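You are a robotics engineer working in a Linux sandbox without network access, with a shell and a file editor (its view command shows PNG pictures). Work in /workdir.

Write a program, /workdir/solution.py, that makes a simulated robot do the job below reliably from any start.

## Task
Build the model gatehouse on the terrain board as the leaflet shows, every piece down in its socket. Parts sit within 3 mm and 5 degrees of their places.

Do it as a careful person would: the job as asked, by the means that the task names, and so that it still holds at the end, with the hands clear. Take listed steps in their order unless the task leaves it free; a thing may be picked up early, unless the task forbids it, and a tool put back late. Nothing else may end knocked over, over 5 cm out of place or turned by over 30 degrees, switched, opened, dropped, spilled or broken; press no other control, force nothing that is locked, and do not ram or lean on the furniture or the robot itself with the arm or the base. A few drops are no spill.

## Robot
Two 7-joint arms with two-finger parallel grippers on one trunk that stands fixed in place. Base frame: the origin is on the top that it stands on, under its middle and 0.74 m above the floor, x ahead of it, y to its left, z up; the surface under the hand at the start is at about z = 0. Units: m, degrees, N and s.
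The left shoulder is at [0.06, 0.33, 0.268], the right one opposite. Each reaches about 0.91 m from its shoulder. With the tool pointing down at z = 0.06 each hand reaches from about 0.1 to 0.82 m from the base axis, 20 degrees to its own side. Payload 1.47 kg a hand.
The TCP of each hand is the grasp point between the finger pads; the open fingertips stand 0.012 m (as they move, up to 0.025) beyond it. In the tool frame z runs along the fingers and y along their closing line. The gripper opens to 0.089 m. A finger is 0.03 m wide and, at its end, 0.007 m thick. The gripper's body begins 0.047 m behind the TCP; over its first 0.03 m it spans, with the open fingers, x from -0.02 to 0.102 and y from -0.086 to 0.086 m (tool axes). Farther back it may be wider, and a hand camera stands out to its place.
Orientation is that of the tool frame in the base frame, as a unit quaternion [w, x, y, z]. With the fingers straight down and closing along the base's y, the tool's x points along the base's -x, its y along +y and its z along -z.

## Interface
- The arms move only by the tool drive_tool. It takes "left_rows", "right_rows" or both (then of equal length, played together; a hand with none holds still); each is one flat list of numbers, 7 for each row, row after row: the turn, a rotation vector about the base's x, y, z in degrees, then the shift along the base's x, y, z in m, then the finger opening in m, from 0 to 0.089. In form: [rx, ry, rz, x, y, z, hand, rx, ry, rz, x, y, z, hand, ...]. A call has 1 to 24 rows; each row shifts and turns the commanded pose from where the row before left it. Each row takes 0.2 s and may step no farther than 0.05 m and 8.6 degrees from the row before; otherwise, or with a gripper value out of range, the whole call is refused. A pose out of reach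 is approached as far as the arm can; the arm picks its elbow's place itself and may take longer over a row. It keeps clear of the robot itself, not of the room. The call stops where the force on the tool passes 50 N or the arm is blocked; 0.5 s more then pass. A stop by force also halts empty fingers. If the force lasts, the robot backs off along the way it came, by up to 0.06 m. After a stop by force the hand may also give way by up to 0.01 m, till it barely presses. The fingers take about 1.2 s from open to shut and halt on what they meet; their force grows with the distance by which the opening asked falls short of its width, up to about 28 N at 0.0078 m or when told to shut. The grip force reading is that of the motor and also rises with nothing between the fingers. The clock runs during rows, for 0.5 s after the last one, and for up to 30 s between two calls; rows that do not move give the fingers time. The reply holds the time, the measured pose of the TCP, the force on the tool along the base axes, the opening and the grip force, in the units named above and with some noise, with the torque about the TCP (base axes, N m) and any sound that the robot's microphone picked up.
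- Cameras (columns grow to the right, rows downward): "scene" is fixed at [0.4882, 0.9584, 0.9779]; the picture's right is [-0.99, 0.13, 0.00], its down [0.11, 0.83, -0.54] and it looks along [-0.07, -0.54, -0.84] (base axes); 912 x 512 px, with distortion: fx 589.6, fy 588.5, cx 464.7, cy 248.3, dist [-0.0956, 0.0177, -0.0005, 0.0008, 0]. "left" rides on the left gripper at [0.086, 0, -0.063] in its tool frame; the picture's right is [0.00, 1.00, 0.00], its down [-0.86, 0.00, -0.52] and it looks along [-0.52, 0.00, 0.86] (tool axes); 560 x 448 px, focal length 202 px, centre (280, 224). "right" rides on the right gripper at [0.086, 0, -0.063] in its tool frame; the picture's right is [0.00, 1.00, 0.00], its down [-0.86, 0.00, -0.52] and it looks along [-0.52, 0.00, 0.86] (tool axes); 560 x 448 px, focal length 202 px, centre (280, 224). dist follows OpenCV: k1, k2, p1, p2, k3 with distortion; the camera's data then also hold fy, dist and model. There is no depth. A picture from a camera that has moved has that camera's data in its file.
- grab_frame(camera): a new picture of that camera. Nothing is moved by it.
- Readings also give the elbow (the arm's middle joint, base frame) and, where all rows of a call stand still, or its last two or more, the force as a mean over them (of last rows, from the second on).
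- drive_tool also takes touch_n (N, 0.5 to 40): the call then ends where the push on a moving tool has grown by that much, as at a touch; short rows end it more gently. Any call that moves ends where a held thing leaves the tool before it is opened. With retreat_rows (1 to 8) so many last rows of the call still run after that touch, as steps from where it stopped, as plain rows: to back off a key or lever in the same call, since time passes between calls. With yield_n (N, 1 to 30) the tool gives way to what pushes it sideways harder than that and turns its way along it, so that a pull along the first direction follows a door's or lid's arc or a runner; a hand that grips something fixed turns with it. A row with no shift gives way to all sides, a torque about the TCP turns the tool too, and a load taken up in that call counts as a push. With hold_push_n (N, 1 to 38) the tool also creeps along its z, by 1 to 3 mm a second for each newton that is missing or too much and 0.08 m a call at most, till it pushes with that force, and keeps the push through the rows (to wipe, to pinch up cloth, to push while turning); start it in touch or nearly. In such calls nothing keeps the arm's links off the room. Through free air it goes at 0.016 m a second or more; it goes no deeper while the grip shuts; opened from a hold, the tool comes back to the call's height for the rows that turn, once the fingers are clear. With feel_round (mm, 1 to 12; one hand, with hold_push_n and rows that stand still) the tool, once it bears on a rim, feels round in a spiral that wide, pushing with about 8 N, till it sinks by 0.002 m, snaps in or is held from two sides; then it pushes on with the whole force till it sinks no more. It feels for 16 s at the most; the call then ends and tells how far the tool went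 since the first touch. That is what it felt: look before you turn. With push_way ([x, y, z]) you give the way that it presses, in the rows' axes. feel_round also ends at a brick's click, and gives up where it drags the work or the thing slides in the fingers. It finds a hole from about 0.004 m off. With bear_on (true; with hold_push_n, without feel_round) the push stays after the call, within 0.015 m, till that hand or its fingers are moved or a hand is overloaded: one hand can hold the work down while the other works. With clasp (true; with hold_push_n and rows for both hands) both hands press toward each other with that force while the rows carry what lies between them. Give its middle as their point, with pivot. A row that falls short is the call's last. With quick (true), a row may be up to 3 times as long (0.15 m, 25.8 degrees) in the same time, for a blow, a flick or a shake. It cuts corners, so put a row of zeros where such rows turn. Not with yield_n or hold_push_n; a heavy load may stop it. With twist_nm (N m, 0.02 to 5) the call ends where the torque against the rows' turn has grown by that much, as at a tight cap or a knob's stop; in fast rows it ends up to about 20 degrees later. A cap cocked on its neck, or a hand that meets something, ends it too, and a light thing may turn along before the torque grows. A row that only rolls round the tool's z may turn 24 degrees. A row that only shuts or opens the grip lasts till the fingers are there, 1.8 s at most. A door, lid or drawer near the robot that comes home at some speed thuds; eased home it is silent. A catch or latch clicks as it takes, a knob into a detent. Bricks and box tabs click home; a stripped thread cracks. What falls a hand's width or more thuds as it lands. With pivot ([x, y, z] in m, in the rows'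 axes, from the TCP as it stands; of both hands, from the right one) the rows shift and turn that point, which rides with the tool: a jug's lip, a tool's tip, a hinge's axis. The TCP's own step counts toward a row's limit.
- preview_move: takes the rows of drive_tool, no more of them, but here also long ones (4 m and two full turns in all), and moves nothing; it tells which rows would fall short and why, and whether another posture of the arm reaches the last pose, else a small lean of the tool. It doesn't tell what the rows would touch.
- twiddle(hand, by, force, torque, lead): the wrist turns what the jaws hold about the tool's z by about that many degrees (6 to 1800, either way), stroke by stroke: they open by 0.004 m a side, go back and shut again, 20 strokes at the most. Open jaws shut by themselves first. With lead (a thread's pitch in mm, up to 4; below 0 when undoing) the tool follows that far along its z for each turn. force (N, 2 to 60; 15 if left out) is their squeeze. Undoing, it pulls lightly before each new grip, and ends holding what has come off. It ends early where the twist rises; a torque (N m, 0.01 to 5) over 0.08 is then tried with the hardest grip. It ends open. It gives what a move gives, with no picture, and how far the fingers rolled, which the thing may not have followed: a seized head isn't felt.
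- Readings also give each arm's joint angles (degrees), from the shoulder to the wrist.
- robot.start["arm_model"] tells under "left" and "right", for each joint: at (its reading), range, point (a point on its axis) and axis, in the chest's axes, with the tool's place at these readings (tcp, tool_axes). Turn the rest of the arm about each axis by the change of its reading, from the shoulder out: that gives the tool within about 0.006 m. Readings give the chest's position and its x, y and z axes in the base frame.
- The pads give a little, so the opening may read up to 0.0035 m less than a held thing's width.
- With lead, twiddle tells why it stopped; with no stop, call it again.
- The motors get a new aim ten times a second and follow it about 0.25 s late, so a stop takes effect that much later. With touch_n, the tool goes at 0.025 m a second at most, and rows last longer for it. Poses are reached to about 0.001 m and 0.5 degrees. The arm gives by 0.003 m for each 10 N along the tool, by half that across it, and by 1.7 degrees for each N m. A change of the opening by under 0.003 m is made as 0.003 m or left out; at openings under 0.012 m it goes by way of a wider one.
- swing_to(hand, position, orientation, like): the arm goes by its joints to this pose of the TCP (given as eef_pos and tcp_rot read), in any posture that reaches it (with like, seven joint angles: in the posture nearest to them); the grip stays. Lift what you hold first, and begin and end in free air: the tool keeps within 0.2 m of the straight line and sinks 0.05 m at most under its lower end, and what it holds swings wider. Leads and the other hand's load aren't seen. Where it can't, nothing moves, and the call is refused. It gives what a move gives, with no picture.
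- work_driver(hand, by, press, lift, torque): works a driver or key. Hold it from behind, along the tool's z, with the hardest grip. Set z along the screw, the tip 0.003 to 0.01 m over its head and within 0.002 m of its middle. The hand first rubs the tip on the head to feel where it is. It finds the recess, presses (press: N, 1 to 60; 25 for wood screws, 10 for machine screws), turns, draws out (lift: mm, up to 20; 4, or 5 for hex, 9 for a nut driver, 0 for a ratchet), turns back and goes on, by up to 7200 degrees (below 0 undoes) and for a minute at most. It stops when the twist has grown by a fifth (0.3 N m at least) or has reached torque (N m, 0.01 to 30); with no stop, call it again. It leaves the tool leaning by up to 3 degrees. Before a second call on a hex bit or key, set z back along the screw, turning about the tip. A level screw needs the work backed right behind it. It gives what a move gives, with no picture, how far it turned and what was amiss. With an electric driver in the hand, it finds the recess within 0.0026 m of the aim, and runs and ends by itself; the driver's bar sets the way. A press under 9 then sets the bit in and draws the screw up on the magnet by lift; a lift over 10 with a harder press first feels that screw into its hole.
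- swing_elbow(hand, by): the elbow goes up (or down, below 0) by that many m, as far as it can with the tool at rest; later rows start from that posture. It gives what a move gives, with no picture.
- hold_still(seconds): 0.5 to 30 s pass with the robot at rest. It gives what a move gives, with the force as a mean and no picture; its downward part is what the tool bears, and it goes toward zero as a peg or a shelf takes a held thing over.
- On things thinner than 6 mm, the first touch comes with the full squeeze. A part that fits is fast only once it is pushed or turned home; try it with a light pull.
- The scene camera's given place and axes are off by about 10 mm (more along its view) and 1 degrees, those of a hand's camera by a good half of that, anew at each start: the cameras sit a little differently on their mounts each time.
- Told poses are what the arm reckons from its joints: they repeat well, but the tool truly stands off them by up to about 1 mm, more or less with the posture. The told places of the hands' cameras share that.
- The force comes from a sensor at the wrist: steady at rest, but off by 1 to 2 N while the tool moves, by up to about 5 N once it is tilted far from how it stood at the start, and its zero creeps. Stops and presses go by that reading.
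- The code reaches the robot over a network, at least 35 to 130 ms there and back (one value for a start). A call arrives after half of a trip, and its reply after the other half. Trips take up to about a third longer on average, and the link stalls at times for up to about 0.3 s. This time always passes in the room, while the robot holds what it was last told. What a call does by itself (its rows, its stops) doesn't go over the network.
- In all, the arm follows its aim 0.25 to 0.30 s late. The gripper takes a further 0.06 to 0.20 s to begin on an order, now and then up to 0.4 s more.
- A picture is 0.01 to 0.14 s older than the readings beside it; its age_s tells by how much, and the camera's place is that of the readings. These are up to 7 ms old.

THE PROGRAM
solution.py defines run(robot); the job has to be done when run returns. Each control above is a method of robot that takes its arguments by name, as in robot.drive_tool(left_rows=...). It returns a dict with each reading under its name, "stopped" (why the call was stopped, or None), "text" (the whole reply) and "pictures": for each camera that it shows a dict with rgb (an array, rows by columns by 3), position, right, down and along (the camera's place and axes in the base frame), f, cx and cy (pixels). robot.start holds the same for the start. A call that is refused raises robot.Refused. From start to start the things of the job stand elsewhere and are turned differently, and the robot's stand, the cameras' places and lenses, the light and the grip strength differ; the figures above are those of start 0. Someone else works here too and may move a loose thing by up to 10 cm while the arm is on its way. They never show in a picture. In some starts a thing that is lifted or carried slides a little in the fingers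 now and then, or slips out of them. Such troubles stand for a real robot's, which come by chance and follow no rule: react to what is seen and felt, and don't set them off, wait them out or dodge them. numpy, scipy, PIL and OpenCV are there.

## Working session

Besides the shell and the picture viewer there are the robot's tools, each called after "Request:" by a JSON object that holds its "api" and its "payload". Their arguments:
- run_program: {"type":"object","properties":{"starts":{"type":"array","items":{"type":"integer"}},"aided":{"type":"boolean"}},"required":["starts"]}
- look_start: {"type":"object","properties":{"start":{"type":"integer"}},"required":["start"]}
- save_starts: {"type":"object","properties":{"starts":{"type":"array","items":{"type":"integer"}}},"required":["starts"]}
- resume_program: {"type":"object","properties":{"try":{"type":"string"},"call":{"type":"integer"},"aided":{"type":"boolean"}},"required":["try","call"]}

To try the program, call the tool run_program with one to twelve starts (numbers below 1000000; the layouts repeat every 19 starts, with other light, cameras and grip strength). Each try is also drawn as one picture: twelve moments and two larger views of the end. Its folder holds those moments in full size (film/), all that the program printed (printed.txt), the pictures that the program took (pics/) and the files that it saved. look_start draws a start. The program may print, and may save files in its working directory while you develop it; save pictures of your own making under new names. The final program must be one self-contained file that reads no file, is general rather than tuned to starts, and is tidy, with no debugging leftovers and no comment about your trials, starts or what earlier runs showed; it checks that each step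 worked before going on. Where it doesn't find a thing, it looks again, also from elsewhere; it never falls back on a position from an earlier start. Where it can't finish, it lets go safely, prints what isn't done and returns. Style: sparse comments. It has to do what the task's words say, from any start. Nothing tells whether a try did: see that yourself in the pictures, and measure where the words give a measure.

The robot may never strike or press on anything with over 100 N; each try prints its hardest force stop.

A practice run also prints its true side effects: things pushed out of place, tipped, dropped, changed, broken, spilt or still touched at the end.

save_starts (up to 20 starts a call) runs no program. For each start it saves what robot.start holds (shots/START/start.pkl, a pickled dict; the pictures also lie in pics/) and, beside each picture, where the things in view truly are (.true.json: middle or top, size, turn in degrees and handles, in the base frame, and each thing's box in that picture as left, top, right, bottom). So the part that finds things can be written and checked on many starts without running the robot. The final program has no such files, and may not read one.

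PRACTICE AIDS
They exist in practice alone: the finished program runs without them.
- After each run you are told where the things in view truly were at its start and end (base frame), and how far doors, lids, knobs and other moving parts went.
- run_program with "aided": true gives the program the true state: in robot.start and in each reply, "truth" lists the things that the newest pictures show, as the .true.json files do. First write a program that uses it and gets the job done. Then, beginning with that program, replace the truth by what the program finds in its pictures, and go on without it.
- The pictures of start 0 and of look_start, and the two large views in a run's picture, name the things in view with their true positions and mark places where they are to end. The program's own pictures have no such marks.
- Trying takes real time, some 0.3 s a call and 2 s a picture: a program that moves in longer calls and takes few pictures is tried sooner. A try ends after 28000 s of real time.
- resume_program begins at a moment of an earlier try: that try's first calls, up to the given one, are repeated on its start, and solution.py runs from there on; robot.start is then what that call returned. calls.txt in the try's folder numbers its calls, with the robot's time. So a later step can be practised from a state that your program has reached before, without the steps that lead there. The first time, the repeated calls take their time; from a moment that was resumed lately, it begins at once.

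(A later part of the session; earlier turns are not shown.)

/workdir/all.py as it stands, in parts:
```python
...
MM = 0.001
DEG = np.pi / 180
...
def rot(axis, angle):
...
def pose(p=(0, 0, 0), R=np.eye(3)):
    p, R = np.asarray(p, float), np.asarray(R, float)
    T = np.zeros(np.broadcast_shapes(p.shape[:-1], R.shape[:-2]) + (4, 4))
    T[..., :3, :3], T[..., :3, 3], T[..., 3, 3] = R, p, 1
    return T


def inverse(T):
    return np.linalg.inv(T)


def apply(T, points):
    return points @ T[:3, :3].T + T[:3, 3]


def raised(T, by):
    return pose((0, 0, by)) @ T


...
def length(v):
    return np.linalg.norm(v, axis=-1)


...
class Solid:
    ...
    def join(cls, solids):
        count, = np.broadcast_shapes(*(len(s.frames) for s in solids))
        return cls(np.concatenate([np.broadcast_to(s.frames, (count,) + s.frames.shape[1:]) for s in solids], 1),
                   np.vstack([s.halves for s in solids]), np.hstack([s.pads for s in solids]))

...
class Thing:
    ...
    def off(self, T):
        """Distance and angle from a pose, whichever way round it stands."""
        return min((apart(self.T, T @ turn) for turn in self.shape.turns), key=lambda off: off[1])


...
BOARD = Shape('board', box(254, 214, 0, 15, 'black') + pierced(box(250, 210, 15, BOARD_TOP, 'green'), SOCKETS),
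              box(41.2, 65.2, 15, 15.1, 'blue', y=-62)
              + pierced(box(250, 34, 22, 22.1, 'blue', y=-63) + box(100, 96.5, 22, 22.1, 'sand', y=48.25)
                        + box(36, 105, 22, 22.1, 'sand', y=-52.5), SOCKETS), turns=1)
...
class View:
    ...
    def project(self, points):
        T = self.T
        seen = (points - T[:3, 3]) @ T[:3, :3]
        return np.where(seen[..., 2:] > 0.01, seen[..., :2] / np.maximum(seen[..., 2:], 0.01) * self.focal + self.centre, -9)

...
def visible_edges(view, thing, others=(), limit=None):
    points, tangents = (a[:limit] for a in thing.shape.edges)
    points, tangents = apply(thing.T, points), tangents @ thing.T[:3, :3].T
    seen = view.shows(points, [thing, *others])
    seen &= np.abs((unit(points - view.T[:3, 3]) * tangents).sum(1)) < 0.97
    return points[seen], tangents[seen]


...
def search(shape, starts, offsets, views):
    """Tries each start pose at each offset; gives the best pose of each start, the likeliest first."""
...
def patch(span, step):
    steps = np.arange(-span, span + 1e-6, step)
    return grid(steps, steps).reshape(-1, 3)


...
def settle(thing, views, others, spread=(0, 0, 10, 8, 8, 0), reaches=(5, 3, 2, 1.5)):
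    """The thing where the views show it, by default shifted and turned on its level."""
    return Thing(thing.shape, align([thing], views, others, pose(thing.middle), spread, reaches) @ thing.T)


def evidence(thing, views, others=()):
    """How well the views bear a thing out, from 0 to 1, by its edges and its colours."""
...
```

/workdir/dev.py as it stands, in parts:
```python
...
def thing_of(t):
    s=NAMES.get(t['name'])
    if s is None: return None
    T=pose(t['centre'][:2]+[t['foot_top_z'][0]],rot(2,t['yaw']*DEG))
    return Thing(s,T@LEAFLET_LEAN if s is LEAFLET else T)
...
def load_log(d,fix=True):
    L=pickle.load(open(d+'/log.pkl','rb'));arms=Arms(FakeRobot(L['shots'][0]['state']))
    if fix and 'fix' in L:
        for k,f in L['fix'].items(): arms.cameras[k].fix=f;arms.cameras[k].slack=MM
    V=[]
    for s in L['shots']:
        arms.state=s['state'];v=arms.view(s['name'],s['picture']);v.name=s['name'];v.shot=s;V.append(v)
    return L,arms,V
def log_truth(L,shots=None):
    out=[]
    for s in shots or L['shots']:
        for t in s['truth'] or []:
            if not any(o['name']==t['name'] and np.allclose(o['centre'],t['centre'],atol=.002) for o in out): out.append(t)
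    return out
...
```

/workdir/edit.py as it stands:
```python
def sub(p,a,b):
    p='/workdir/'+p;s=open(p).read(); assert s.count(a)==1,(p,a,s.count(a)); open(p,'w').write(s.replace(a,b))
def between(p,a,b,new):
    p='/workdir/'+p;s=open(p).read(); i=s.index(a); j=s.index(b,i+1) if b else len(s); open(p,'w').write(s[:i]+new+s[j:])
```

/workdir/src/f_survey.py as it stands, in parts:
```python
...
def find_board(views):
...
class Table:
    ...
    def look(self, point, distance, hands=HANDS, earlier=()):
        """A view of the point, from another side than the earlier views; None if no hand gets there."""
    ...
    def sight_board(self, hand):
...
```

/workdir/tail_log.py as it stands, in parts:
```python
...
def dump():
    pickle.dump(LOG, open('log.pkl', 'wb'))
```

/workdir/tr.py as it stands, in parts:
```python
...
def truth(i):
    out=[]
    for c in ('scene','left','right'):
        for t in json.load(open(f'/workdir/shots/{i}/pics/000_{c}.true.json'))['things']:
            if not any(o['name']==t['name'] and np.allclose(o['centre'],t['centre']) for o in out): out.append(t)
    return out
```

```bash
cd /workdir && cat src/e_motion.py src/f_survey.py
```

```text
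# ---------------------------------------------------------------- moving

MARGIN = 0.016
LEVERS = np.array([0.6, 0.6, 0.4, 0.55, 0.3, 0.3, 0.13])
FOLDED = np.radians([[-20, 0, 115, 0, 85], [10, 0, 95, 0, 75]])


class Dropped(Trouble):
    """The piece has left the fingers."""


class Arms:
    """Moves the two arms, one at a time, and knows what they hold."""

    def __init__(self, robot):
        self.robot, self.state = robot, robot.start
        self.cameras = {name: Camera() for name in ('scene', *HANDS)}
        self.asked = dict.fromkeys(HANDS, WIDE_OPEN)
        self.held = dict.fromkeys(HANDS)
        self.grasped = 0.0
        self.random = np.random.default_rng(0)

    def tool(self, hand):
        return pose(self.state[hand + '_eef_pos'], Rotation.from_quat(np.roll(self.state[hand + '_tcp_rot'], -1)).as_matrix())

    def joints(self, hand):
        return np.radians(self.state[hand + '_joint angles']) * JOINT_SIGN[hand]

    def opening(self, hand):
        return np.array(self.state[hand + '_grip_width'])

    def force(self, hand):
        return np.array(self.state[hand + '_contact_force'])

    def loaded_gripper(self, hand):
        solid = gripper(self.opening(hand))
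        return solid + self.held[hand].bounds if self.held[hand] else solid

    def body(self, hand, q=None):
        frames = link_frames(hand, self.joints(hand) if q is None else q)
        return Solid.join([STANDS[hand], *link_solids(hand, frames), self.loaded_gripper(hand).at(frames[-1])])

    def view(self, name, picture=None):
        picture = picture or self.robot.grab_frame(camera=name)['pictures'][name]
        camera, robot = self.cameras[name], [MAST]
        for hand in HANDS:
            if hand == name:
                own = PALM + fingers(self.opening(hand))
                robot += [STANDS[hand], *link_solids(hand, link_frames(hand, self.joints(hand))[:2]),
                          Solid(own.frames, own.halves, camera.slack).at(self.tool(hand))]
            else:
                robot.append(self.body(hand))
        return View(picture, camera, Solid.join(robot))

    def call(self, control, **arguments):
        try:
            self.state = getattr(self.robot, control)(**arguments)
        except self.robot.Refused as refusal:
            raise Trouble(f'the robot refused a move ({refusal})') from None
        stopped = self.state['stopped'] or ''
        for hand in HANDS:
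            if self.held[hand] and ('left the tool' in stopped or self.opening(hand) < 0.4 * self.grasped):
                raise Dropped(f'the {self.held[hand].shape.name} slipped out of the fingers')
        return stopped

    def pause(self):
        self.call('hold_still', seconds=0.5)

    def grip(self, hand, opening):
        self.asked[hand] = float(opening)
        self.call('drive_tool', **{hand + '_rows': [0.0] * 6 + [self.asked[hand]]})

    def drive(self, hand, goal, step=0.02, **options):
        """Leads the tool straight to the goal and tells what stopped it, if anything."""
        here = self.tool(hand)
        turn, shift = np.degrees(turn_between(here, goal)), goal[:3, 3] - here[:3, 3]
        count = int(max(min(length(shift) / step, 23), length(shift) / 0.045, length(turn) / 5)) + 1
        row = [*map(float, turn / count), *map(float, shift / count), self.asked[hand]]
        return self.call('drive_tool', **{hand + '_rows': row * count}, **options)

    def gaps(self, hand, q, world):
        frames = link_frames(hand, q)
        tool = self.loaded_gripper(hand).at(frames[-1])
        return np.minimum(arm_gap(hand, frames, tool, world) - 0.004, tool.gap(world))

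    def route(self, hand, goal, world):
        """Postures between which the joints can go straight, from here to the goal."""
        ends = np.array([self.joints(hand), goal])
        tools, end_gaps = link_frames(hand, ends)[-1], self.gaps(hand, ends, world)

        def clear(a, b):
            q = np.linspace(a, b, int(np.abs(b - a) @ LEVERS / 0.02) + 2)
            eased = end_gaps - MM + 0.05 * np.abs(q[:, None] - ends) @ LEVERS
            return all((self.gaps(hand, q[k::4], world) >= np.minimum(eased[k::4].min(1), MARGIN)).all()
                       for k in (2, 0, 1, 3) if k < len(q))

        if clear(*ends):
            return ends[1:]
        nodes, q = [], ends
        for height in (0.03, 0.06, 0.1, 0.16, 0.24):
            q, _ = follow(hand, q, raised(tools, height))
            nodes += list(q)
        nodes += [np.r_[a, folded, b] for a in ends[:, 0] for b in ends[:, 6] for folded in FOLDED]
        pairs, share = self.random.choice(nodes, (2, 90)), self.random.random((90, 1))
        nodes = np.vstack([nodes, pairs[0] * share + pairs[1] * (1 - share) + self.random.normal(0, 0.3, (90, 7))])
        nodes = np.vstack([ends, nodes[within_limits(nodes) & (self.gaps(hand, nodes, world) > MARGIN)]])
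        cost = length((nodes[:, None] - nodes) * LEVERS) + 0.05
        checked = set()
        for _ in range(150):
            before, path = dijkstra(cost, indices=1, return_predecessors=True)[1], [0]
            if before[0] < 0:
                break
            while path[-1] != 1:
                path.append(before[path[-1]])
            for i, j in zip(path, path[1:]):
                if (i, j) not in checked and not clear(nodes[i], nodes[j]):
                    cost[i, j] = cost[j, i] = 0
                    break
                checked.add((i, j))
            else:
                return nodes[path[1:]]
        raise Trouble('there is no clear way')

    def swing(self, hand, start, goal):
        tools = link_frames(hand, np.linspace(start, goal, 9))[-1]
        way = tools[:, :3, 3]
        bowed = length(way - np.linspace(way[0], way[-1], 9)).max() > 0.08 or way[:, 2].min() < way[[0, -1], 2].min() - 0.02
        if bowed or np.abs(goal - start).max() > 120 * DEG:
            self.swing(hand, start, (start + goal) / 2)
            return self.swing(hand, (start + goal) / 2, goal)
        stopped = self.call('swing_to', hand=hand, position=way[-1].tolist(),
                            orientation=np.roll(Rotation.from_matrix(tools[-1, :3, :3]).as_quat(), 1).tolist(),
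                            like=(np.degrees(goal) * JOINT_SIGN[hand]).tolist())
        off = max(length(a[:3, 3] - b[:3, 3]) for a, b in zip(link_frames(hand, goal), link_frames(hand, self.joints(hand))))
        if stopped or off > 0.04:
            raise Trouble(f'the arm did not get where it should ({stopped})')

    def go(self, hand, goal, world):
        for q in self.route(hand, goal, world):
            self.swing(hand, self.joints(hand), q)


# ---------------------------------------------------------------- finding things

AIM = unit(np.array([-0.28, 0, 0.96]))
CELL = 0.01
TABLE = grid(np.arange(-0.8, 1.4, CELL), np.arange(-1.3, 1.3, CELL))
LEAFLET_HEIGHT, LOOSE_HEIGHT = 0.275, 0.09


def layer(height):
    """The table and all up to that height over it, with room left for the shoulders."""
    boxes = box(4, 4, -0.5, min(height, 0.15), None)
    if height > 0.15:
        boxes += pierced(box(4, 4, 0, height, None), [(0.34, 0.34, *SHOULDER[hand][:2]) for hand in HANDS])
    return Solid.boxes(*(np.array([b[k:k + 3] for b in boxes]) for k in (0, 3)))


def find_board(views):
    cells = TABLE + BOARD_TOP * MM * UP
    green = ndimage.uniform_filter(on_plane(views, cells, lambda view: view.like('green'), reach=2)[0], 23)
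    for cell in peaks(green, 25, 0.08, 3):
        for view in best_views(views, cells[cell], count=3):
            T = search(BOARD, spun(np.eye(4), TABLE[cell], step=4 * DEG), patch(0.056, 0.007), [view])[0][1]
            board = settle(Thing(BOARD, T), [view], (), (0.7, 0.7, 4, 8, 8, 8))
            if min(evidence(board, [view])) > 0.45:
                return Thing(BOARD, pose(board.T[:3, 3] * [1, 1, 0], rot(2, np.arctan2(board.T[1, 0], board.T[0, 0]))))


def find_leaflet(views, board):
    """It stands somewhere behind the board and faces it."""
    starts = [board.T @ pose((x, 0.36, 0), rot(2, yaw * DEG)) @ LEAFLET_LEAN
              for x in (-0.15, 0, 0.15) for yaw in range(-30, 31, 3)]
    points = apply(board.T @ pose((0, 0.36, 0)) @ LEAFLET_LEAN, LEAFLET.inner * [1.4, 1, 1])
    views = sorted(views, key=lambda view: -view.shows(points).mean())[:4]
    T = search(LEAFLET, starts, patch(0.09, 0.009), views)[0][1]
    leaflet = settle(Thing(LEAFLET, T), views, (), (0, 0, 4, 10, 10, 0), (8, 5, 3, 2))
    return leaflet if evidence(leaflet, views)[1] > 0.45 else None


def find_top(views, things):
    """The table's top: the rectangle that holds the most wood, as a pose and its half sides."""
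    wood, weight = on_plane(views, TABLE, lambda view: view.like('wood'), things, reach=1.5)
    worth = np.where(weight > 0, np.where(wood > 0.7, 1, -0.6), -0.05)
    steps = np.arange(-1.5, 1.5, CELL)
    middle, best = TABLE[worth > 0].mean(0), (-np.inf,)
    for T in pose(middle, rot(2, np.arange(90) * DEG)):
        cells = (apply(T, grid(steps, steps)) - TABLE[0, 0]) / CELL
        turned = ndimage.map_coordinates(worth, (cells[..., 0], cells[..., 1]), order=0, cval=-1)
        spans = [(len(steps) // 2 - 30, len(steps) // 2 + 30)] * 2
        for axis in (0, 1) * 2:
            run = np.r_[0, np.moveaxis(turned, axis, 0)[:, slice(*spans[1 - axis])].sum(1).cumsum()]
            end = np.argmax(run - np.minimum.accumulate(run))
            spans[axis] = np.argmin(run[:end + 1]), end
        if run[end] - run[spans[1][0]] > best[0]:
            ends = steps[0] + (np.array(spans) - 0.5) * CELL
            best = run[end] - run[spans[1][0]], T @ pose((*ends.mean(1), 0)), np.ptp(ends, axis=1) / 2
    return best[1:]


def calibrate(sightings, board):
    """Finds how each hand camera sits on its mount, and the board with it.

    A sighting is a view, some points of the board and the pixels at which they show."""
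    cameras = list(dict.fromkeys(view.camera for view, *_ in sightings))
    spread = np.r_[np.array([0.1, 0.1, 5, 20, 20, 1]), np.tile([1, 1, 1, 8, 8, 8], len(cameras))]
    spread *= np.tile([DEG] * 3 + [MM] * 3, len(cameras) + 1)

    def misfit(x):
        T, *fixes = map(twist, (x * spread).reshape(-1, 6))
        for camera, fix in zip(cameras, fixes):
            camera.fix = fix
        return np.hstack([x] + [(view.project(apply(board.T @ T, p)) - uv).ravel() / 2 for view, p, uv in sightings])

    x = least_squares(misfit, np.zeros(len(spread)), loss='soft_l1').x
    misfit(x)
    for camera in cameras:
        camera.slack = MM
    return Thing(BOARD, board.T @ twist((x * spread)[:6]))


class Table:
    """What is known of the table, and the looks that find it out."""

    def __init__(self, arms):
        self.arms, self.active, self.rests = arms, None, {}
        self.views = [arms.view(hand, arms.robot.start['pictures'].get(hand)) for hand in HANDS]
        self.board = self.leaflet = self.top = self.half_sides = None
        self.loose, self.placed, self.walls = [], {}, []
        self.unseen_height = 0

    def things(self, but=()):
        return [t for t in (self.board, self.leaflet, *self.placed.values(), *self.loose) if t and t not in but]

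    def room(self, but=()):
        solids = [layer(self.unseen_height), MAST, *self.walls] + [thing.bounds for thing in self.things(but)]
        return Solid.join(solids + [LEAFLET_STAND.at(self.leaflet.T)] if self.leaflet else solids)

    def world(self, hand, but=()):
        """All that this arm has to keep clear of once the other one has made way."""
        other = OTHER[hand]
        return self.room(but) + self.arms.body(other, self.rests.get(other) if self.active == other else None)

    def find_walls(self, doubt):
        """Shuts off all that lies beyond the top, except at the front where one would sit."""
        self.top, self.half_sides = find_top(self.views, [self.leaflet] if self.leaflet else [])
        self.walls = []
        for k in range(4):
            side = self.top @ pose(R=rot(2, k * np.pi / 2))
            shoulders = apply(inverse(side), np.array(list(SHOULDER.values())))[:, 0].max() + 0.148
            if not self.board or side[:3, 0] @ self.board.T[:3, 1] > -0.7:
                beyond = pose((max(self.half_sides[k % 2] - doubt, shoulders) + 0.5, 0, 0))
                self.walls.append(Solid((side @ beyond)[None], (0.5, 3, 2)))

    def choose_rests(self):
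        for hand in HANDS:
            turns = rot(2, np.arange(-165, 166, 15) * DEG)
            tools = pose(SHOULDER[hand] + turns @ [0.3, 0, 0.17], turns @ rot(2, np.pi) @ TOOL_DOWN)
            q = np.array([min(postures(hand, T), key=strain) for T in tools])
            world = self.room() + STANDS[OTHER[hand]]
            away = np.minimum(length(tools[:, :3, 3] - self.board.middle), length(tools[:, :3, 3] - SHOULDER[OTHER[hand]]) - 0.2)
            self.rests[hand] = q[np.argmax(away - 0.04 * np.abs(q[:, 0]) + 40 * self.arms.gaps(hand, q, world))]

    def make_way(self):
        hand = self.active
        if hand in self.rests:
            self.arms.go(hand, self.rests[hand], self.world(hand))
        self.active = None

    def go(self, hand, q):
        if self.active != hand:
            self.make_way()
            self.active = hand
        self.arms.go(hand, q, self.world(hand))

    def look(self, point, distance, hands=HANDS, earlier=()):
        """A view of the point, from another side than the earlier views; None if no hand gets there."""
        yaws, tilts = (a.ravel() for a in np.meshgrid(np.arange(0, 360, 30) * DEG, np.arange(-30, 61, 15) * DEG))
        R = rot(2, yaws) @ rot(1, tilts) @ TOOL_DOWN
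        tools = pose(point - R @ (CAMERA + AIM * distance), R)
        cost = 2 * np.arccos(-R[:, 2] @ AIM) ** 2 + 0.5 * tilts ** 2
        for view in earlier:
            cost += 2 * np.exp(-(length(R @ AIM - unit(point - view.T[:3, 3])) / 0.3) ** 2)
            cost += 0.7 * np.maximum(R[:, :, 1] @ view.T[:3, 0], 0) ** 2
        sight = Solid.rod(CAMERA + AIM * 0.04, CAMERA + AIM * max(distance - 0.14, 0.05), 0.015).at(tools)
        options = []
        for hand in hands:
            world = self.world(hand)
            clear = (gripper(self.arms.opening(hand)).at(tools).gap(world) > MARGIN) & (sight.gap(world + STANDS[hand]) > 0)
            found = [np.zeros((0, 8))]
            for k in np.flatnonzero(clear):
                q = postures(hand, tools[k])
                total = cost[k] + strain(q) + 0.5 * length((q - self.arms.joints(hand)) * LEVERS) + 0.7 * (hand != self.active)
                found.append(np.column_stack([total, q])[np.argsort(total)[:6:2]])
            found = np.vstack(found)
            options += [(row[0], hand, row[1:]) for row in found[self.arms.gaps(hand, found[:, 1:], world) > MARGIN]]
        for _, hand, q in sorted(options, key=lambda option: option[0])[:12:3]:
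            try:
                self.go(hand, q)
            except Trouble:
                continue
            return self.picture(hand)

    def picture(self, hand):
        self.arms.pause()
        return self.arms.view(hand)

    def look_round(self, hand):
        arms = self.arms
        arms.drive(hand, raised(arms.tool(hand), max(0.37 - arms.tool(hand)[2, 3], 0.01)), 0.03)
        q = arms.joints(hand)
        for turn in np.array([120, 0, -120]) * np.copysign(DEG, q[6]):
            try:
                arms.go(hand, np.r_[q[:6], turn], self.world(hand))
                self.views.append(self.picture(hand))
            except Trouble:
                continue

    def take_bearings(self):
        for hand in HANDS:
            self.look_round(hand)
        self.unseen_height = LEAFLET_HEIGHT
        spots = list(grid(np.arange(0.3, 0.7, 0.3), np.arange(-0.6, 0.7, 0.3)).reshape(-1, 3))
        while True:
            self.board = self.board or find_board(self.views)
            self.leaflet = self.board and find_leaflet(self.views, self.board)
            self.find_walls(0.015)
            if self.leaflet or not spots:
                break
            self.views += filter(None, [self.look(spots.pop(), 0.45)])
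        if not self.leaflet:
            raise Trouble('the board and its leaflet were not found')
        self.unseen_height = LOOSE_HEIGHT
        self.choose_rests()

    def sight_board(self, hand):
        sightings = []
        for distance in (0.26, 0.22, 0.26, 0.22, 0.3, 0.3):
            view = len(sightings) < 4 and self.look(self.board.middle, distance, [hand], [view for view, *_ in sightings])
            if view:
                T = search(BOARD, [self.board.T @ pose(R=rot(2, a * DEG)) for a in range(-4, 5, 2)], patch(0.04, 0.004), [view])[0][1]
                seen = settle(Thing(BOARD, T), [view], (), (2, 2, 3, 10, 10, 10), (8, 5, 3, 2, 1.5, 1.5))
                self.views.append(view)
                if min(evidence(seen, [view])) > 0.5:
                    points = visible_edges(view, seen, limit=150)[0]
                    sightings.append((view, apply(inverse(seen.T), points), view.project(points)))
        return sightings

    def cover(self, wanted, hands, views):
        """Adds views until the wanted cells are seen twice from near by."""
        cells, wanted, new = TABLE + 0.02 * UP, wanted.copy(), list(views)
        times = np.zeros(wanted.shape)
        while True:
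            for view in new:
                times += (length(cells - view.T[:3, 3]) < 0.43) & view.shows(cells.reshape(-1, 3), [self.leaflet]).reshape(times.shape)
            lack = wanted * np.maximum(2 - times, 0)
            urge = ndimage.gaussian_filter(lack, 7) * ndimage.binary_opening(lack, np.ones((3, 3)))
            if not urge.any():
                return views
            point = TABLE[np.unravel_index(urge.argmax(), urge.shape)]
            wanted &= length(TABLE - point) > 0.06
            new = list(filter(None, [self.look(point, 0.28, hands, best_views(views, point, count=2))]))
            views += new

    def open_top(self, inset):
        """The cells of the table's top on which something loose can stand."""
        cells = outside(apply(inverse(self.top), TABLE)[..., :2], self.half_sides) < -inset
        fixed = Solid.join([MAST, *STANDS.values(), self.board.bounds, self.leaflet.bounds, LEAFLET_STAND.at(self.leaflet.T)])
        cells[cells] = Solid(pose(TABLE[cells] + 0.02 * UP)[:, None], 0.0).gap(fixed, inset + MM) > inset
        return cells

    def survey(self):
        self.take_bearings()
        sightings, self.active = [], HANDS[1]
        for hand in HANDS:
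            sightings += self.sight_board(hand)
            self.board = calibrate(sightings, self.board)
            self.find_walls(0.005)
            own = length(TABLE - SHOULDER[hand]) <= length(TABLE - SHOULDER[OTHER[hand]])
            self.cover(own & self.open_top(0.025) & (length(TABLE - self.board.middle) < 0.48), [hand], self.views)
        self.leaflet = find_leaflet(self.views, self.board) or self.leaflet
        self.find_walls(0.005)
```

```bash
cd /workdir && cat dev.py lib.py edit.py build.py tail_log.py tail_survey.py tr.py
```

```text
import lib;lib.load(globals())
import pickle,time,json
from tr import truth
NAMES={'grey tower storey':GREY,'beige tower storey':BEIGE,'battlement':BATTLEMENT,'yellow banner':BANNER,'red roof':ROOF,'gate arch':ARCH,'portcullis':PORTCULLIS,'curtain wall':WALL,'wooden bridge':BRIDGE,'treasure chest':CHEST,'slotted block':BLOCK,'terrain board':BOARD,'gatehouse leaflet':LEAFLET}
def thing_of(t):
    s=NAMES.get(t['name'])
    if s is None: return None
    T=pose(t['centre'][:2]+[t['foot_top_z'][0]],rot(2,t['yaw']*DEG))
    return Thing(s,T@LEAFLET_LEAN if s is LEAFLET else T)
def robot_solid(d,cam,pad=0.0):
    out=[MAST]
    for h in HANDS:
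        F=link_frames(h,np.radians(d[h+'_joint angles'])*JOINT_SIGN[h]);w=np.array(d[h+'_grip_width'])
        g=(PALM+fingers(w) if h==cam else gripper(w)).at(F[-1]);g.pads=g.pads+pad
        out+=[STANDS[h],g]+link_solids(h,F)
    return Solid.join(out)
def start_views(i):
    d=pickle.load(open(f'shots/{i}/start.pkl','rb'))
    return [View(d['pictures'][c],Camera(),robot_solid(d,c,.005)) for c in ('scene','left','right')]
def draw(view,things,K=1,others=(),crop=None,size=300):
    im=np.clip(view.rgb,0,255)[...,::-1].copy();im[~view.free]=im[~view.free]*.5+[60,0,60];im=(255*(im/255.)**.8).astype(np.uint8)
    o=np.zeros(2);sz=(int(im.shape[1]*K),int(im.shape[0]*K))
    if crop is not None:
        uv=view.project(apply(crop.T,crop.shape.corners));m=(uv.min(0)+uv.max(0))/2;r=(uv.max(0)-uv.min(0)).max()/2*1.25+6;K=size/2/r;o=size/2-K*m;sz=(size,size)
    im=cv2.warpAffine(im,np.array([[K,0,o[0]],[0,K,o[1]]],float),sz,flags=cv2.INTER_CUBIC)
    for t in things:
        p,_=visible_edges(view,t,[x for x in (*things,*others) if x is not t])
        for u in view.project(p)*K+o: cv2.circle(im,tuple(u.round().astype(int).tolist()),1 if K>2.5 else 0,(0,255,0) if t.shape is not BOARD else (0,0,255),-1)
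    return im
def sheet(ims,cols,name='v/a.png'):
    h=max(i.shape[0] for i in ims);w=max(i.shape[1] for i in ims)
    ims=[np.pad(i,((0,h-i.shape[0]),(0,w-i.shape[1]),(0,0))) for i in ims]
    while len(ims)%cols: ims.append(ims[0]*0)
    cv2.imwrite(name,np.vstack([np.hstack(ims[k:k+cols]) for k in range(0,len(ims),cols)]))
class FakeRobot:
    class Refused(Exception): pass
    def __init__(s,start): s.start=start
def load_log(d,fix=True):
    L=pickle.load(open(d+'/log.pkl','rb'));arms=Arms(FakeRobot(L['shots'][0]['state']))
    if fix and 'fix' in L:
        for k,f in L['fix'].items(): arms.cameras[k].fix=f;arms.cameras[k].slack=MM
    V=[]
    for s in L['shots']:
        arms.state=s['state'];v=arms.view(s['name'],s['picture']);v.name=s['name'];v.shot=s;V.append(v)
    return L,arms,V
def log_truth(L,shots=None):
    out=[]
    for s in shots or L['shots']:
        for t in s['truth'] or []:
            if not any(o['name']==t['name'] and np.allclose(o['centre'],t['centre'],atol=.002) for o in out): out.append(t)
    return out
def table_from(d):
    L,arms,V=load_log(d);arms.robot.start=dict(L['shots'][0]['state'],pictures={s['name']:s['picture'] for s in L['shots'][:2]})
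    t=Table(arms);t.views=V;t.board=Thing(BOARD,L['board']);t.leaflet=Thing(LEAFLET,L['leaflet']);t.rests=L['rests'];t.unseen_height=LOOSE_HEIGHT;t.find_walls(.005)
    return L,arms,t
import glob,sys
def source(): return ''.join(open(f).read() for f in sorted(glob.glob('/workdir/src/*.py')))
def load(g): exec(compile(source(),'/workdir/all.py','exec'),g); open('/workdir/all.py','w').write(source())
def sub(p,a,b):
    p='/workdir/'+p;s=open(p).read(); assert s.count(a)==1,(p,a,s.count(a)); open(p,'w').write(s.replace(a,b))
def between(p,a,b,new):
    p='/workdir/'+p;s=open(p).read(); i=s.index(a); j=s.index(b,i+1) if b else len(s); open(p,'w').write(s[:i]+new+s[j:])
import sys,lib
s=lib.source()
for f in sys.argv[1:]: s+=open(f).read()
open('/workdir/solution.py','w').write(s.rstrip()+'\n')
compile(s,'x','exec');print(len(s.splitlines()),'lines')

# ---- development harness
import pickle, time, traceback
LOG = {'shots': [], 'notes': []}
_view, _call = Arms.view, Arms.call
def _logged_view(self, name, picture=None):
    truth = self.state.get('truth')
    if picture is None:
        reply = self.robot.grab_frame(camera=name); picture = reply['pictures'][name]; truth = reply.get('truth')
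    view = _view(self, name, picture)
    view.number = len(LOG['shots'])
    LOG['shots'].append(dict(name=name, picture=picture, truth=truth, fix=self.cameras[name].fix.copy(),
                             held={h: t and (t.shape.name, t.T) for h, t in self.held.items()},
                             state={k: v for k, v in self.state.items() if k not in ('pictures', 'arm_model', 'truth')}))
    return view
Arms.view = _logged_view
CALLS = [0]
def _logged_call(self, control, **a):
    CALLS[0] += 1
    try:
        return _call(self, control, **a)
    finally:
        if control == 'swing_to':
            h = a['hand']; dq = np.array(self.state[h + '_joint angles']) - a['like']; dq = np.abs(np.r_[dq[0] + dq[2], dq[1], dq[3:], dq[0] * np.sin(np.radians(a['like'][1]))]).max()
            if dq > 5 or self.state['stopped']:
                print('   swing off', h, round(dq), np.round(a['like']), self.state[h + '_joint angles'], self.state['stopped'])
Arms.call = _logged_call
def dump():
    pickle.dump(LOG, open('log.pkl', 'wb'))
def run(robot):
    t0 = time.time()
    arms = Arms(robot)
    try:
        table = Table(arms)
        table.survey()
        LOG.update(board=table.board.T, leaflet=table.leaflet.T, fix={k: c.fix for k, c in arms.cameras.items()}, top=table.top,half=table.half_sides, rests=table.rests)
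        print('board', table.board.T[:3, 3].round(4), np.degrees(np.arctan2(table.board.T[1, 0], table.board.T[0, 0])).round(2))
        for h in HANDS: print(h, (arms.cameras[h].fix[:3, 3] * 1000).round(1), Rotation.from_matrix(arms.cameras[h].fix[:3, :3]).as_rotvec(degrees=True).round(2))
        c=apply(inverse(table.board.T)@table.top,np.array([[a,b,0] for a in(-1,1) for b in(-1,1)])*np.r_[table.half_sides,0]);print('top',np.sort(c[:,0]).round(3),np.sort(c[:,1]).round(3))
        table.make_way()
    except Exception:
        print(traceback.format_exc())
    print('views', len(LOG['shots']), 'calls', CALLS, 'time', arms.state['time_s'], 'real', round(time.time() - t0), 'cpu', round(time.process_time()))
    dump()
import json,pickle,numpy as np
def truth(i):
    out=[]
    for c in ('scene','left','right'):
        for t in json.load(open(f'/workdir/shots/{i}/pics/000_{c}.true.json'))['things']:
            if not any(o['name']==t['name'] and np.allclose(o['centre'],t['centre']) for o in out): out.append(t)
    return out
```

```bash
cd /workdir && ls v | head -50; ls runs | tail -30; ls runs/008_start0; python3 -c "
import pickle
from tr import truth
for t in truth(0): print(t)
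"
```

```text
a.png
b.png
board_left.png
board_right.png
leaflet.png
sc0.png
sc12.png
sc16.png
sc4.png
sc8.png
002_start8
003_start16
004_start8
005_start8
006_start11
006_start8
007_start11
007_start7
007_start8
008_start0
008_start1
008_start10
008_start11
008_start2
008_start3
008_start4
008_start5
008_start7
008_start9
calls.txt
film
film.png
log.pkl
pics
printed.txt
solution.py
{'name': 'grey tower storey', 'centre': [0.363, 0.5, 0.029], 'size': [0.052, 0.052, 0.057], 'yaw': 62.0, 'tilt': 0, 'foot_top_z': [0.0, 0.057], 'box': [486, 293, 525, 340]}
{'name': 'grey tower storey', 'centre': [0.524, 0.164, 0.029], 'size': [0.052, 0.052, 0.057], 'yaw': 70.0, 'tilt': 0, 'foot_top_z': [0.0, 0.057], 'box': [386, 161, 420, 200]}
{'name': 'beige tower storey', 'centre': [0.504, 0.676, 0.024], 'size': [0.052, 0.052, 0.047], 'yaw': -56.0, 'tilt': 0, 'foot_top_z': [0.0, 0.047], 'box': [412, 399, 458, 450]}
{'name': 'beige tower storey', 'centre': [0.248, 0.186, 0.024], 'size': [0.052, 0.052, 0.047], 'yaw': 107.0, 'tilt': 0, 'foot_top_z': [0.0, 0.047], 'box': [520, 159, 555, 191]}
{'name': 'beige tower storey', 'centre': [0.374, -0.001, 0.024], 'size': [0.052, 0.052, 0.047], 'yaw': 143.0, 'tilt': 0, 'foot_top_z': [0.0, 0.047]}
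{'name': 'battlement', 'centre': [0.654, 0.382, 0.015], 'size': [0.057, 0.057, 0.029], 'yaw': 35.0, 'tilt': 0, 'foot_top_z': [0.0, 0.029], 'box': [320, 260, 364, 302]}
{'name': 'yellow banner', 'centre': [0.69, 0.57, 0.039], 'size': [0.03, 0.014, 0.078], 'yaw': 20.0, 'tilt': 0, 'foot_top_z': [0.0, 0.078], 'box': [306, 360, 329, 385]}
{'name': 'red roof', 'centre': [0.129, 0.146, 0.029], 'size': [0.057, 0.057, 0.058], 'yaw': 118.0, 'tilt': 0, 'foot_top_z': [0.0, 0.058], 'box': [568, 147, 606, 178]}
{'name': 'gate arch', 'centre': [0.617, 0.477, 0.035], 'size': [0.078, 0.022, 0.069], 'yaw': 6.0, 'tilt': 0, 'foot_top_z': [0.0, 0.069], 'box': [335, 301, 385, 337]}
{'name': 'portcullis', 'centre': [0.479, 0.534, 0.044], 'size': [0.04, 0.004, 0.08], 'yaw': -122.0, 'tilt': 1, 'foot_top_z': [0.004, 0.084], 'box': [435, 319, 448, 354]}
{'name': 'curtain wall', 'centre': [0.523, 0.427, 0.027], 'size': [0.016, 0.074, 0.054], 'yaw': 32.0, 'tilt': 0, 'foot_top_z': [0.0, 0.054], 'box': [396, 269, 429, 315]}
{'name': 'curtain wall', 'centre': [0.063, 0.068, 0.027], 'size': [0.016, 0.074, 0.054], 'yaw': 91.0, 'tilt': 0, 'foot_top_z': [0.0, 0.054], 'box': [590, 117, 624, 142]}
{'name': 'wooden bridge', 'centre': [0.587, 0.233, 0.009], 'size': [0.04, 0.064, 0.017], 'yaw': -36.0, 'tilt': 0, 'foot_top_z': [0.0, 0.017], 'box': [358, 200, 392, 234]}
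{'name': 'treasure chest', 'centre': [0.467, 0.06, 0.014], 'size': [0.034, 0.022, 0.028], 'yaw': 154.0, 'tilt': 0, 'foot_top_z': [0.0, 0.028], 'box': [418, 137, 437, 156]}
{'name': 'masking tape', 'centre': [0.375, -0.304, 0.013], 'size': [0.112, 0.112, 0.025], 'yaw': -120.0, 'tilt': 0, 'foot_top_z': [0.0, 0.025], 'box': [430, 23, 474, 58]}
{'name': 'slotted block', 'centre': [0.48, 0.534, 0.012], 'size': [0.06, 0.04, 0.024], 'yaw': -122.0, 'tilt': 0, 'foot_top_z': [0.0, 0.024], 'box': [424, 325, 459, 367]}
```

View /workdir/start0/pics/000_scene.png

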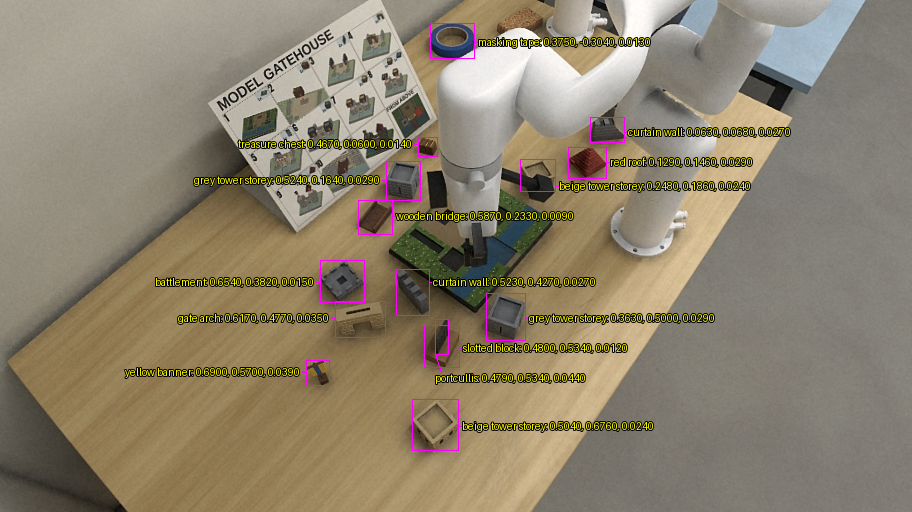

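```bash
cd /workdir && rm -f src/b_shapes.py.bak; wc -l src/*; cat src/b_shapes.py | head -5; cat t10.py
```

```text
  146 src/a_head.py
  122 src/b_arm.py
   63 src/b_shapes.py
  150 src/c_kit.py
  238 src/d_vision.py
  142 src/e_motion.py
  242 src/f_survey.py
 1103 total
# ---------------------------------------------------------------- the kit

COLOURS = {'grey': (112, 114, 118), 'beige': (186, 160, 112), 'red': (150, 52, 46), 'brown': (104, 70, 52),
           'tan': (140, 96, 60), 'yellow': (205, 165, 35), 'blue': (58, 100, 150), 'black': (44, 44, 44),
           'green': (72, 108, 50), 'sand': (140, 114, 80), 'white': (205, 205, 200)}
from dev import *
import sys
out=[]
for d in sys.argv[1:]:
    L,arms,V=load_log(d,False);true=Thing(BOARD,L['board']);board=find_board(V[:8]);print(d,np.round(board.off(true.T),3))
    for k,v in enumerate(V):
        dist=length(v.T[:3,3]-board.middle);uv=v.project(board.middle)
        if length(uv-[280,170])<45 and dist<.33 and k>7:
            T = search(BOARD, [board.T @ pose(R=rot(2, a * DEG)) for a in range(-4, 5, 2)], patch(0.04, 0.004), [v])[0][1]
            s = settle(Thing(BOARD, T), [v], (), (2, 2, 3, 10, 10, 10), (8, 5, 3, 2, 1.5, 1.5));e=evidence(s,[v])
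            print(k,v.name,np.round(e,2),((T[:3,3]-true.T[:3,3])*1000).round(),((s.middle-true.middle)*1000).round(1))
            if e[0]<.7: out.append(draw(v,[s],.6))
sheet(out[:4],4)
```

View /workdir/v/leaflet.png

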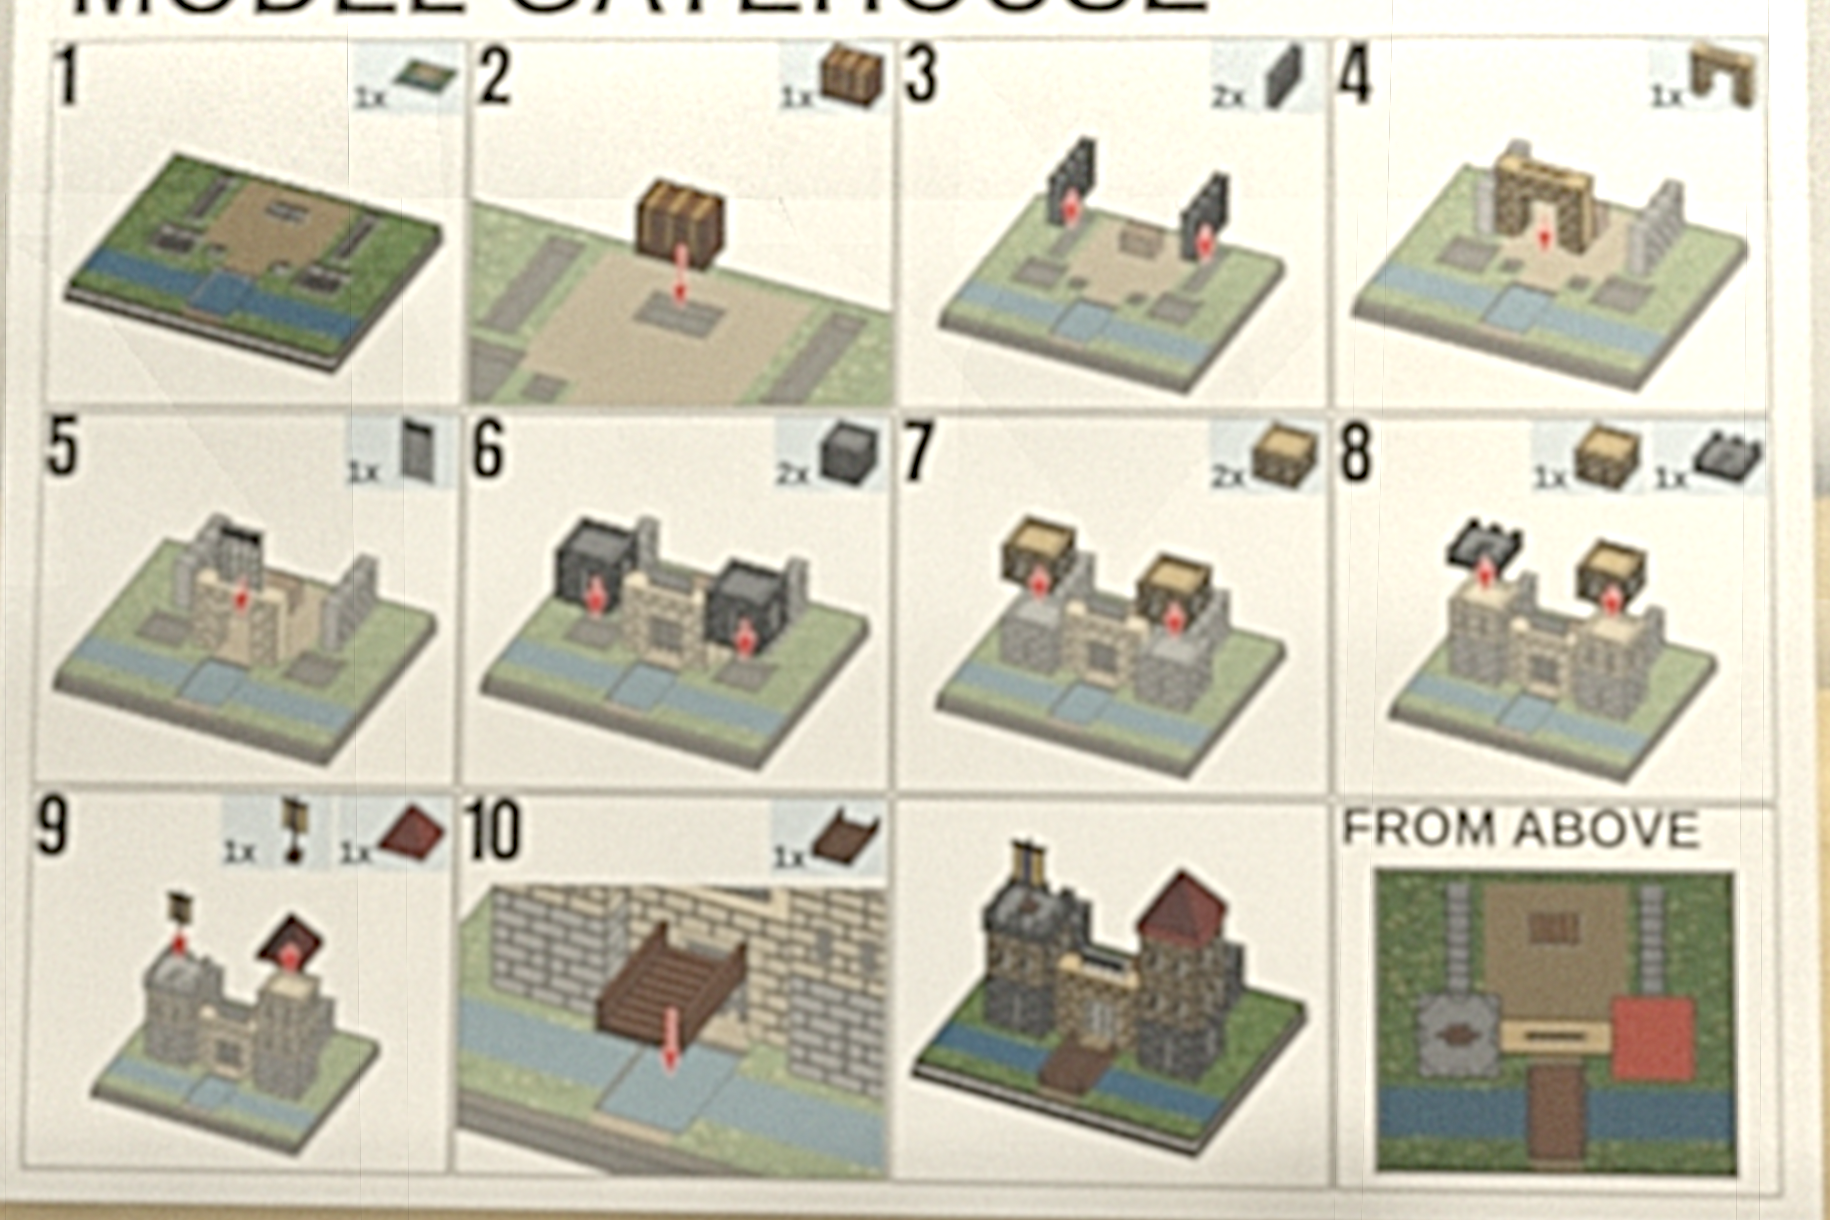

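```bash
cd /workdir && mkdir -p old && mv src/b_shapes.py old/ && python3 - <<'E'
from edit import *
between('src/f_survey.py','    def sight_board','    def cover','''    def sight_board(self, hand):
        sightings, earlier = [], []
        for distance in (0.26, 0.22, 0.26, 0.22, 0.3, 0.3):
            view = len(sightings) < 4 and self.look(self.board.middle, distance, [hand], earlier)
            if view:
                earlier.append(view)
                sightings += filter(None, [sighting(view, self.board)])
        self.views += earlier
        return sightings

''')
sub('src/f_survey.py','def calibrate(','''def sighting(view, board):
    """The view, some points of the board and the pixels at which they show."""
    starts = [raised(board.T, z * MM) @ pose(R=rot(2, a * DEG)) for a in (-3, 0, 3) for z in (-14, -7, 0, 7, 14)]
    fits = [settle(Thing(BOARD, T), [view], (), (2, 2, 3, 10, 10, 10), (8, 5, 3, 2, 1.5, 1.5))
            for _, T in search(BOARD, starts, patch(0.04, 0.004), [view])[:3]]
    seen = max(fits, key=lambda fit: evidence(fit, [view])[0])
    if evidence(seen, [view])[0] > 0.7:
        points = visible_edges(view, seen, limit=150)[0]
        return view, apply(inverse(seen.T), points), view.project(points)


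def calibrate(''')
sub('src/f_survey.py','''    """Finds how each hand camera sits on its mount, and the board with it.

    A sighting is a view, some points of the board and the pixels at which they show."""''','''    """Finds how each hand camera sits on its mount, and the board with it."""''')
E
cat > t10.py <<'E'
from dev import *
import sys
for d in sys.argv[1:]:
    L,arms,V=load_log(d,False);board=find_board(V[:8]);S=[];ev=[];t0=time.time()
    for k,v in enumerate(V):
        dist=length(v.T[:3,3]-board.middle);uv=v.project(board.middle)
        if length(uv-[280,170])<45 and dist<.33 and k>7:
            s=sighting(v,board);ev.append(v.name[0]+('+' if s else '-'))
            if s:S.append(s)
    b=calibrate(S,board)
    res=[np.sqrt(((v.project(apply(b.T,p))-uv)**2).sum(1).mean()).round(2) for v,p,uv in S]
    tb=[t for t in log_truth(L) if t['name']=='terrain board']
    print(d,' '.join(ev),np.array(res),'z',(b.T[2,3]*1000).round(2),[np.round(np.array(b.off(thing_of(t).T))*[1000,57],2) for t in tb],round(time.time()-t0,1))
    L['fix']={k:c.fix for k,c in arms.cameras.items()};L['board']=b.T;pickle.dump(L,open(d+'/log.pkl','wb'))
E
python3 t10.py runs/008_start* runs/007_start8
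```

```text
runs/008_start0 l+ l+ l+ l+ r+ [0.14 0.24 0.16 0.15 0.03] z -0.39 [array([0.67, 0.18])] 1.9
runs/008_start1 l+ l+ l+ l+ r+ r+ r+ r+ [0.13 0.44 0.2  0.36 0.28 0.19 0.35 0.18] z -1.0 [array([1.01, 0.1 ])] 2.9
runs/008_start10 l+ l+ l+ l+ r+ r+ r+ r+ [0.18 0.21 0.34 0.13 0.1  0.18 0.25 0.3 ] z -0.52 [array([0.74, 0.07])] 2.9
runs/008_start11 l+ l+ l+ l+ r+ r+ r+ r+ [0.22 0.3  0.35 0.32 0.13 0.44 0.34 0.29] z -0.54 [array([0.54, 0.05])] 3.0
runs/008_start2 l+ l+ l+ l+ l+ l+ r+ r+ r+ r+ [1.37 0.36 0.46 0.2  0.95 0.71 0.74 0.73 0.99 1.08] z -0.15 [array([0.69, 0.62])] 3.6
runs/008_start3 l+ l+ l+ l+ r+ r+ r+ r+ [0.18 0.41 0.35 0.58 0.26 0.34 0.38 0.35] z -0.39 [array([0.59, 0.39])] 2.9
runs/008_start4 l+ l+ l+ l+ r+ r+ r+ r+ [0.24 0.33 0.14 0.19 0.23 0.19 0.23 0.2 ] z -0.32 [array([0.47, 0.14])] 2.8
runs/008_start5 l+ l+ l+ l+ r+ r+ r+ r+ [0.24 0.28 0.42 0.3  0.43 0.5  0.38 0.12] z -0.4 [array([1.02, 0.5 ])] 2.8
runs/008_start7 l+ l+ l+ l+ [0.12 0.07 0.1  0.14] z 0.85 [array([1.06, 0.14])] 1.4
runs/008_start9 l+ l+ l+ l+ r+ r+ r+ r+ [0.45 0.36 0.77 0.46 0.35 0.56 0.25 0.64] z -0.24 [array([0.42, 0.63])] 2.7
runs/007_start8 l+ l+ l+ l+ r+ r+ r+ r+ [0.29 0.14 0.15 0.22 0.11 0.28 0.19 0.22] z -0.59 [array([0.74, 0.18])] 2.9
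```

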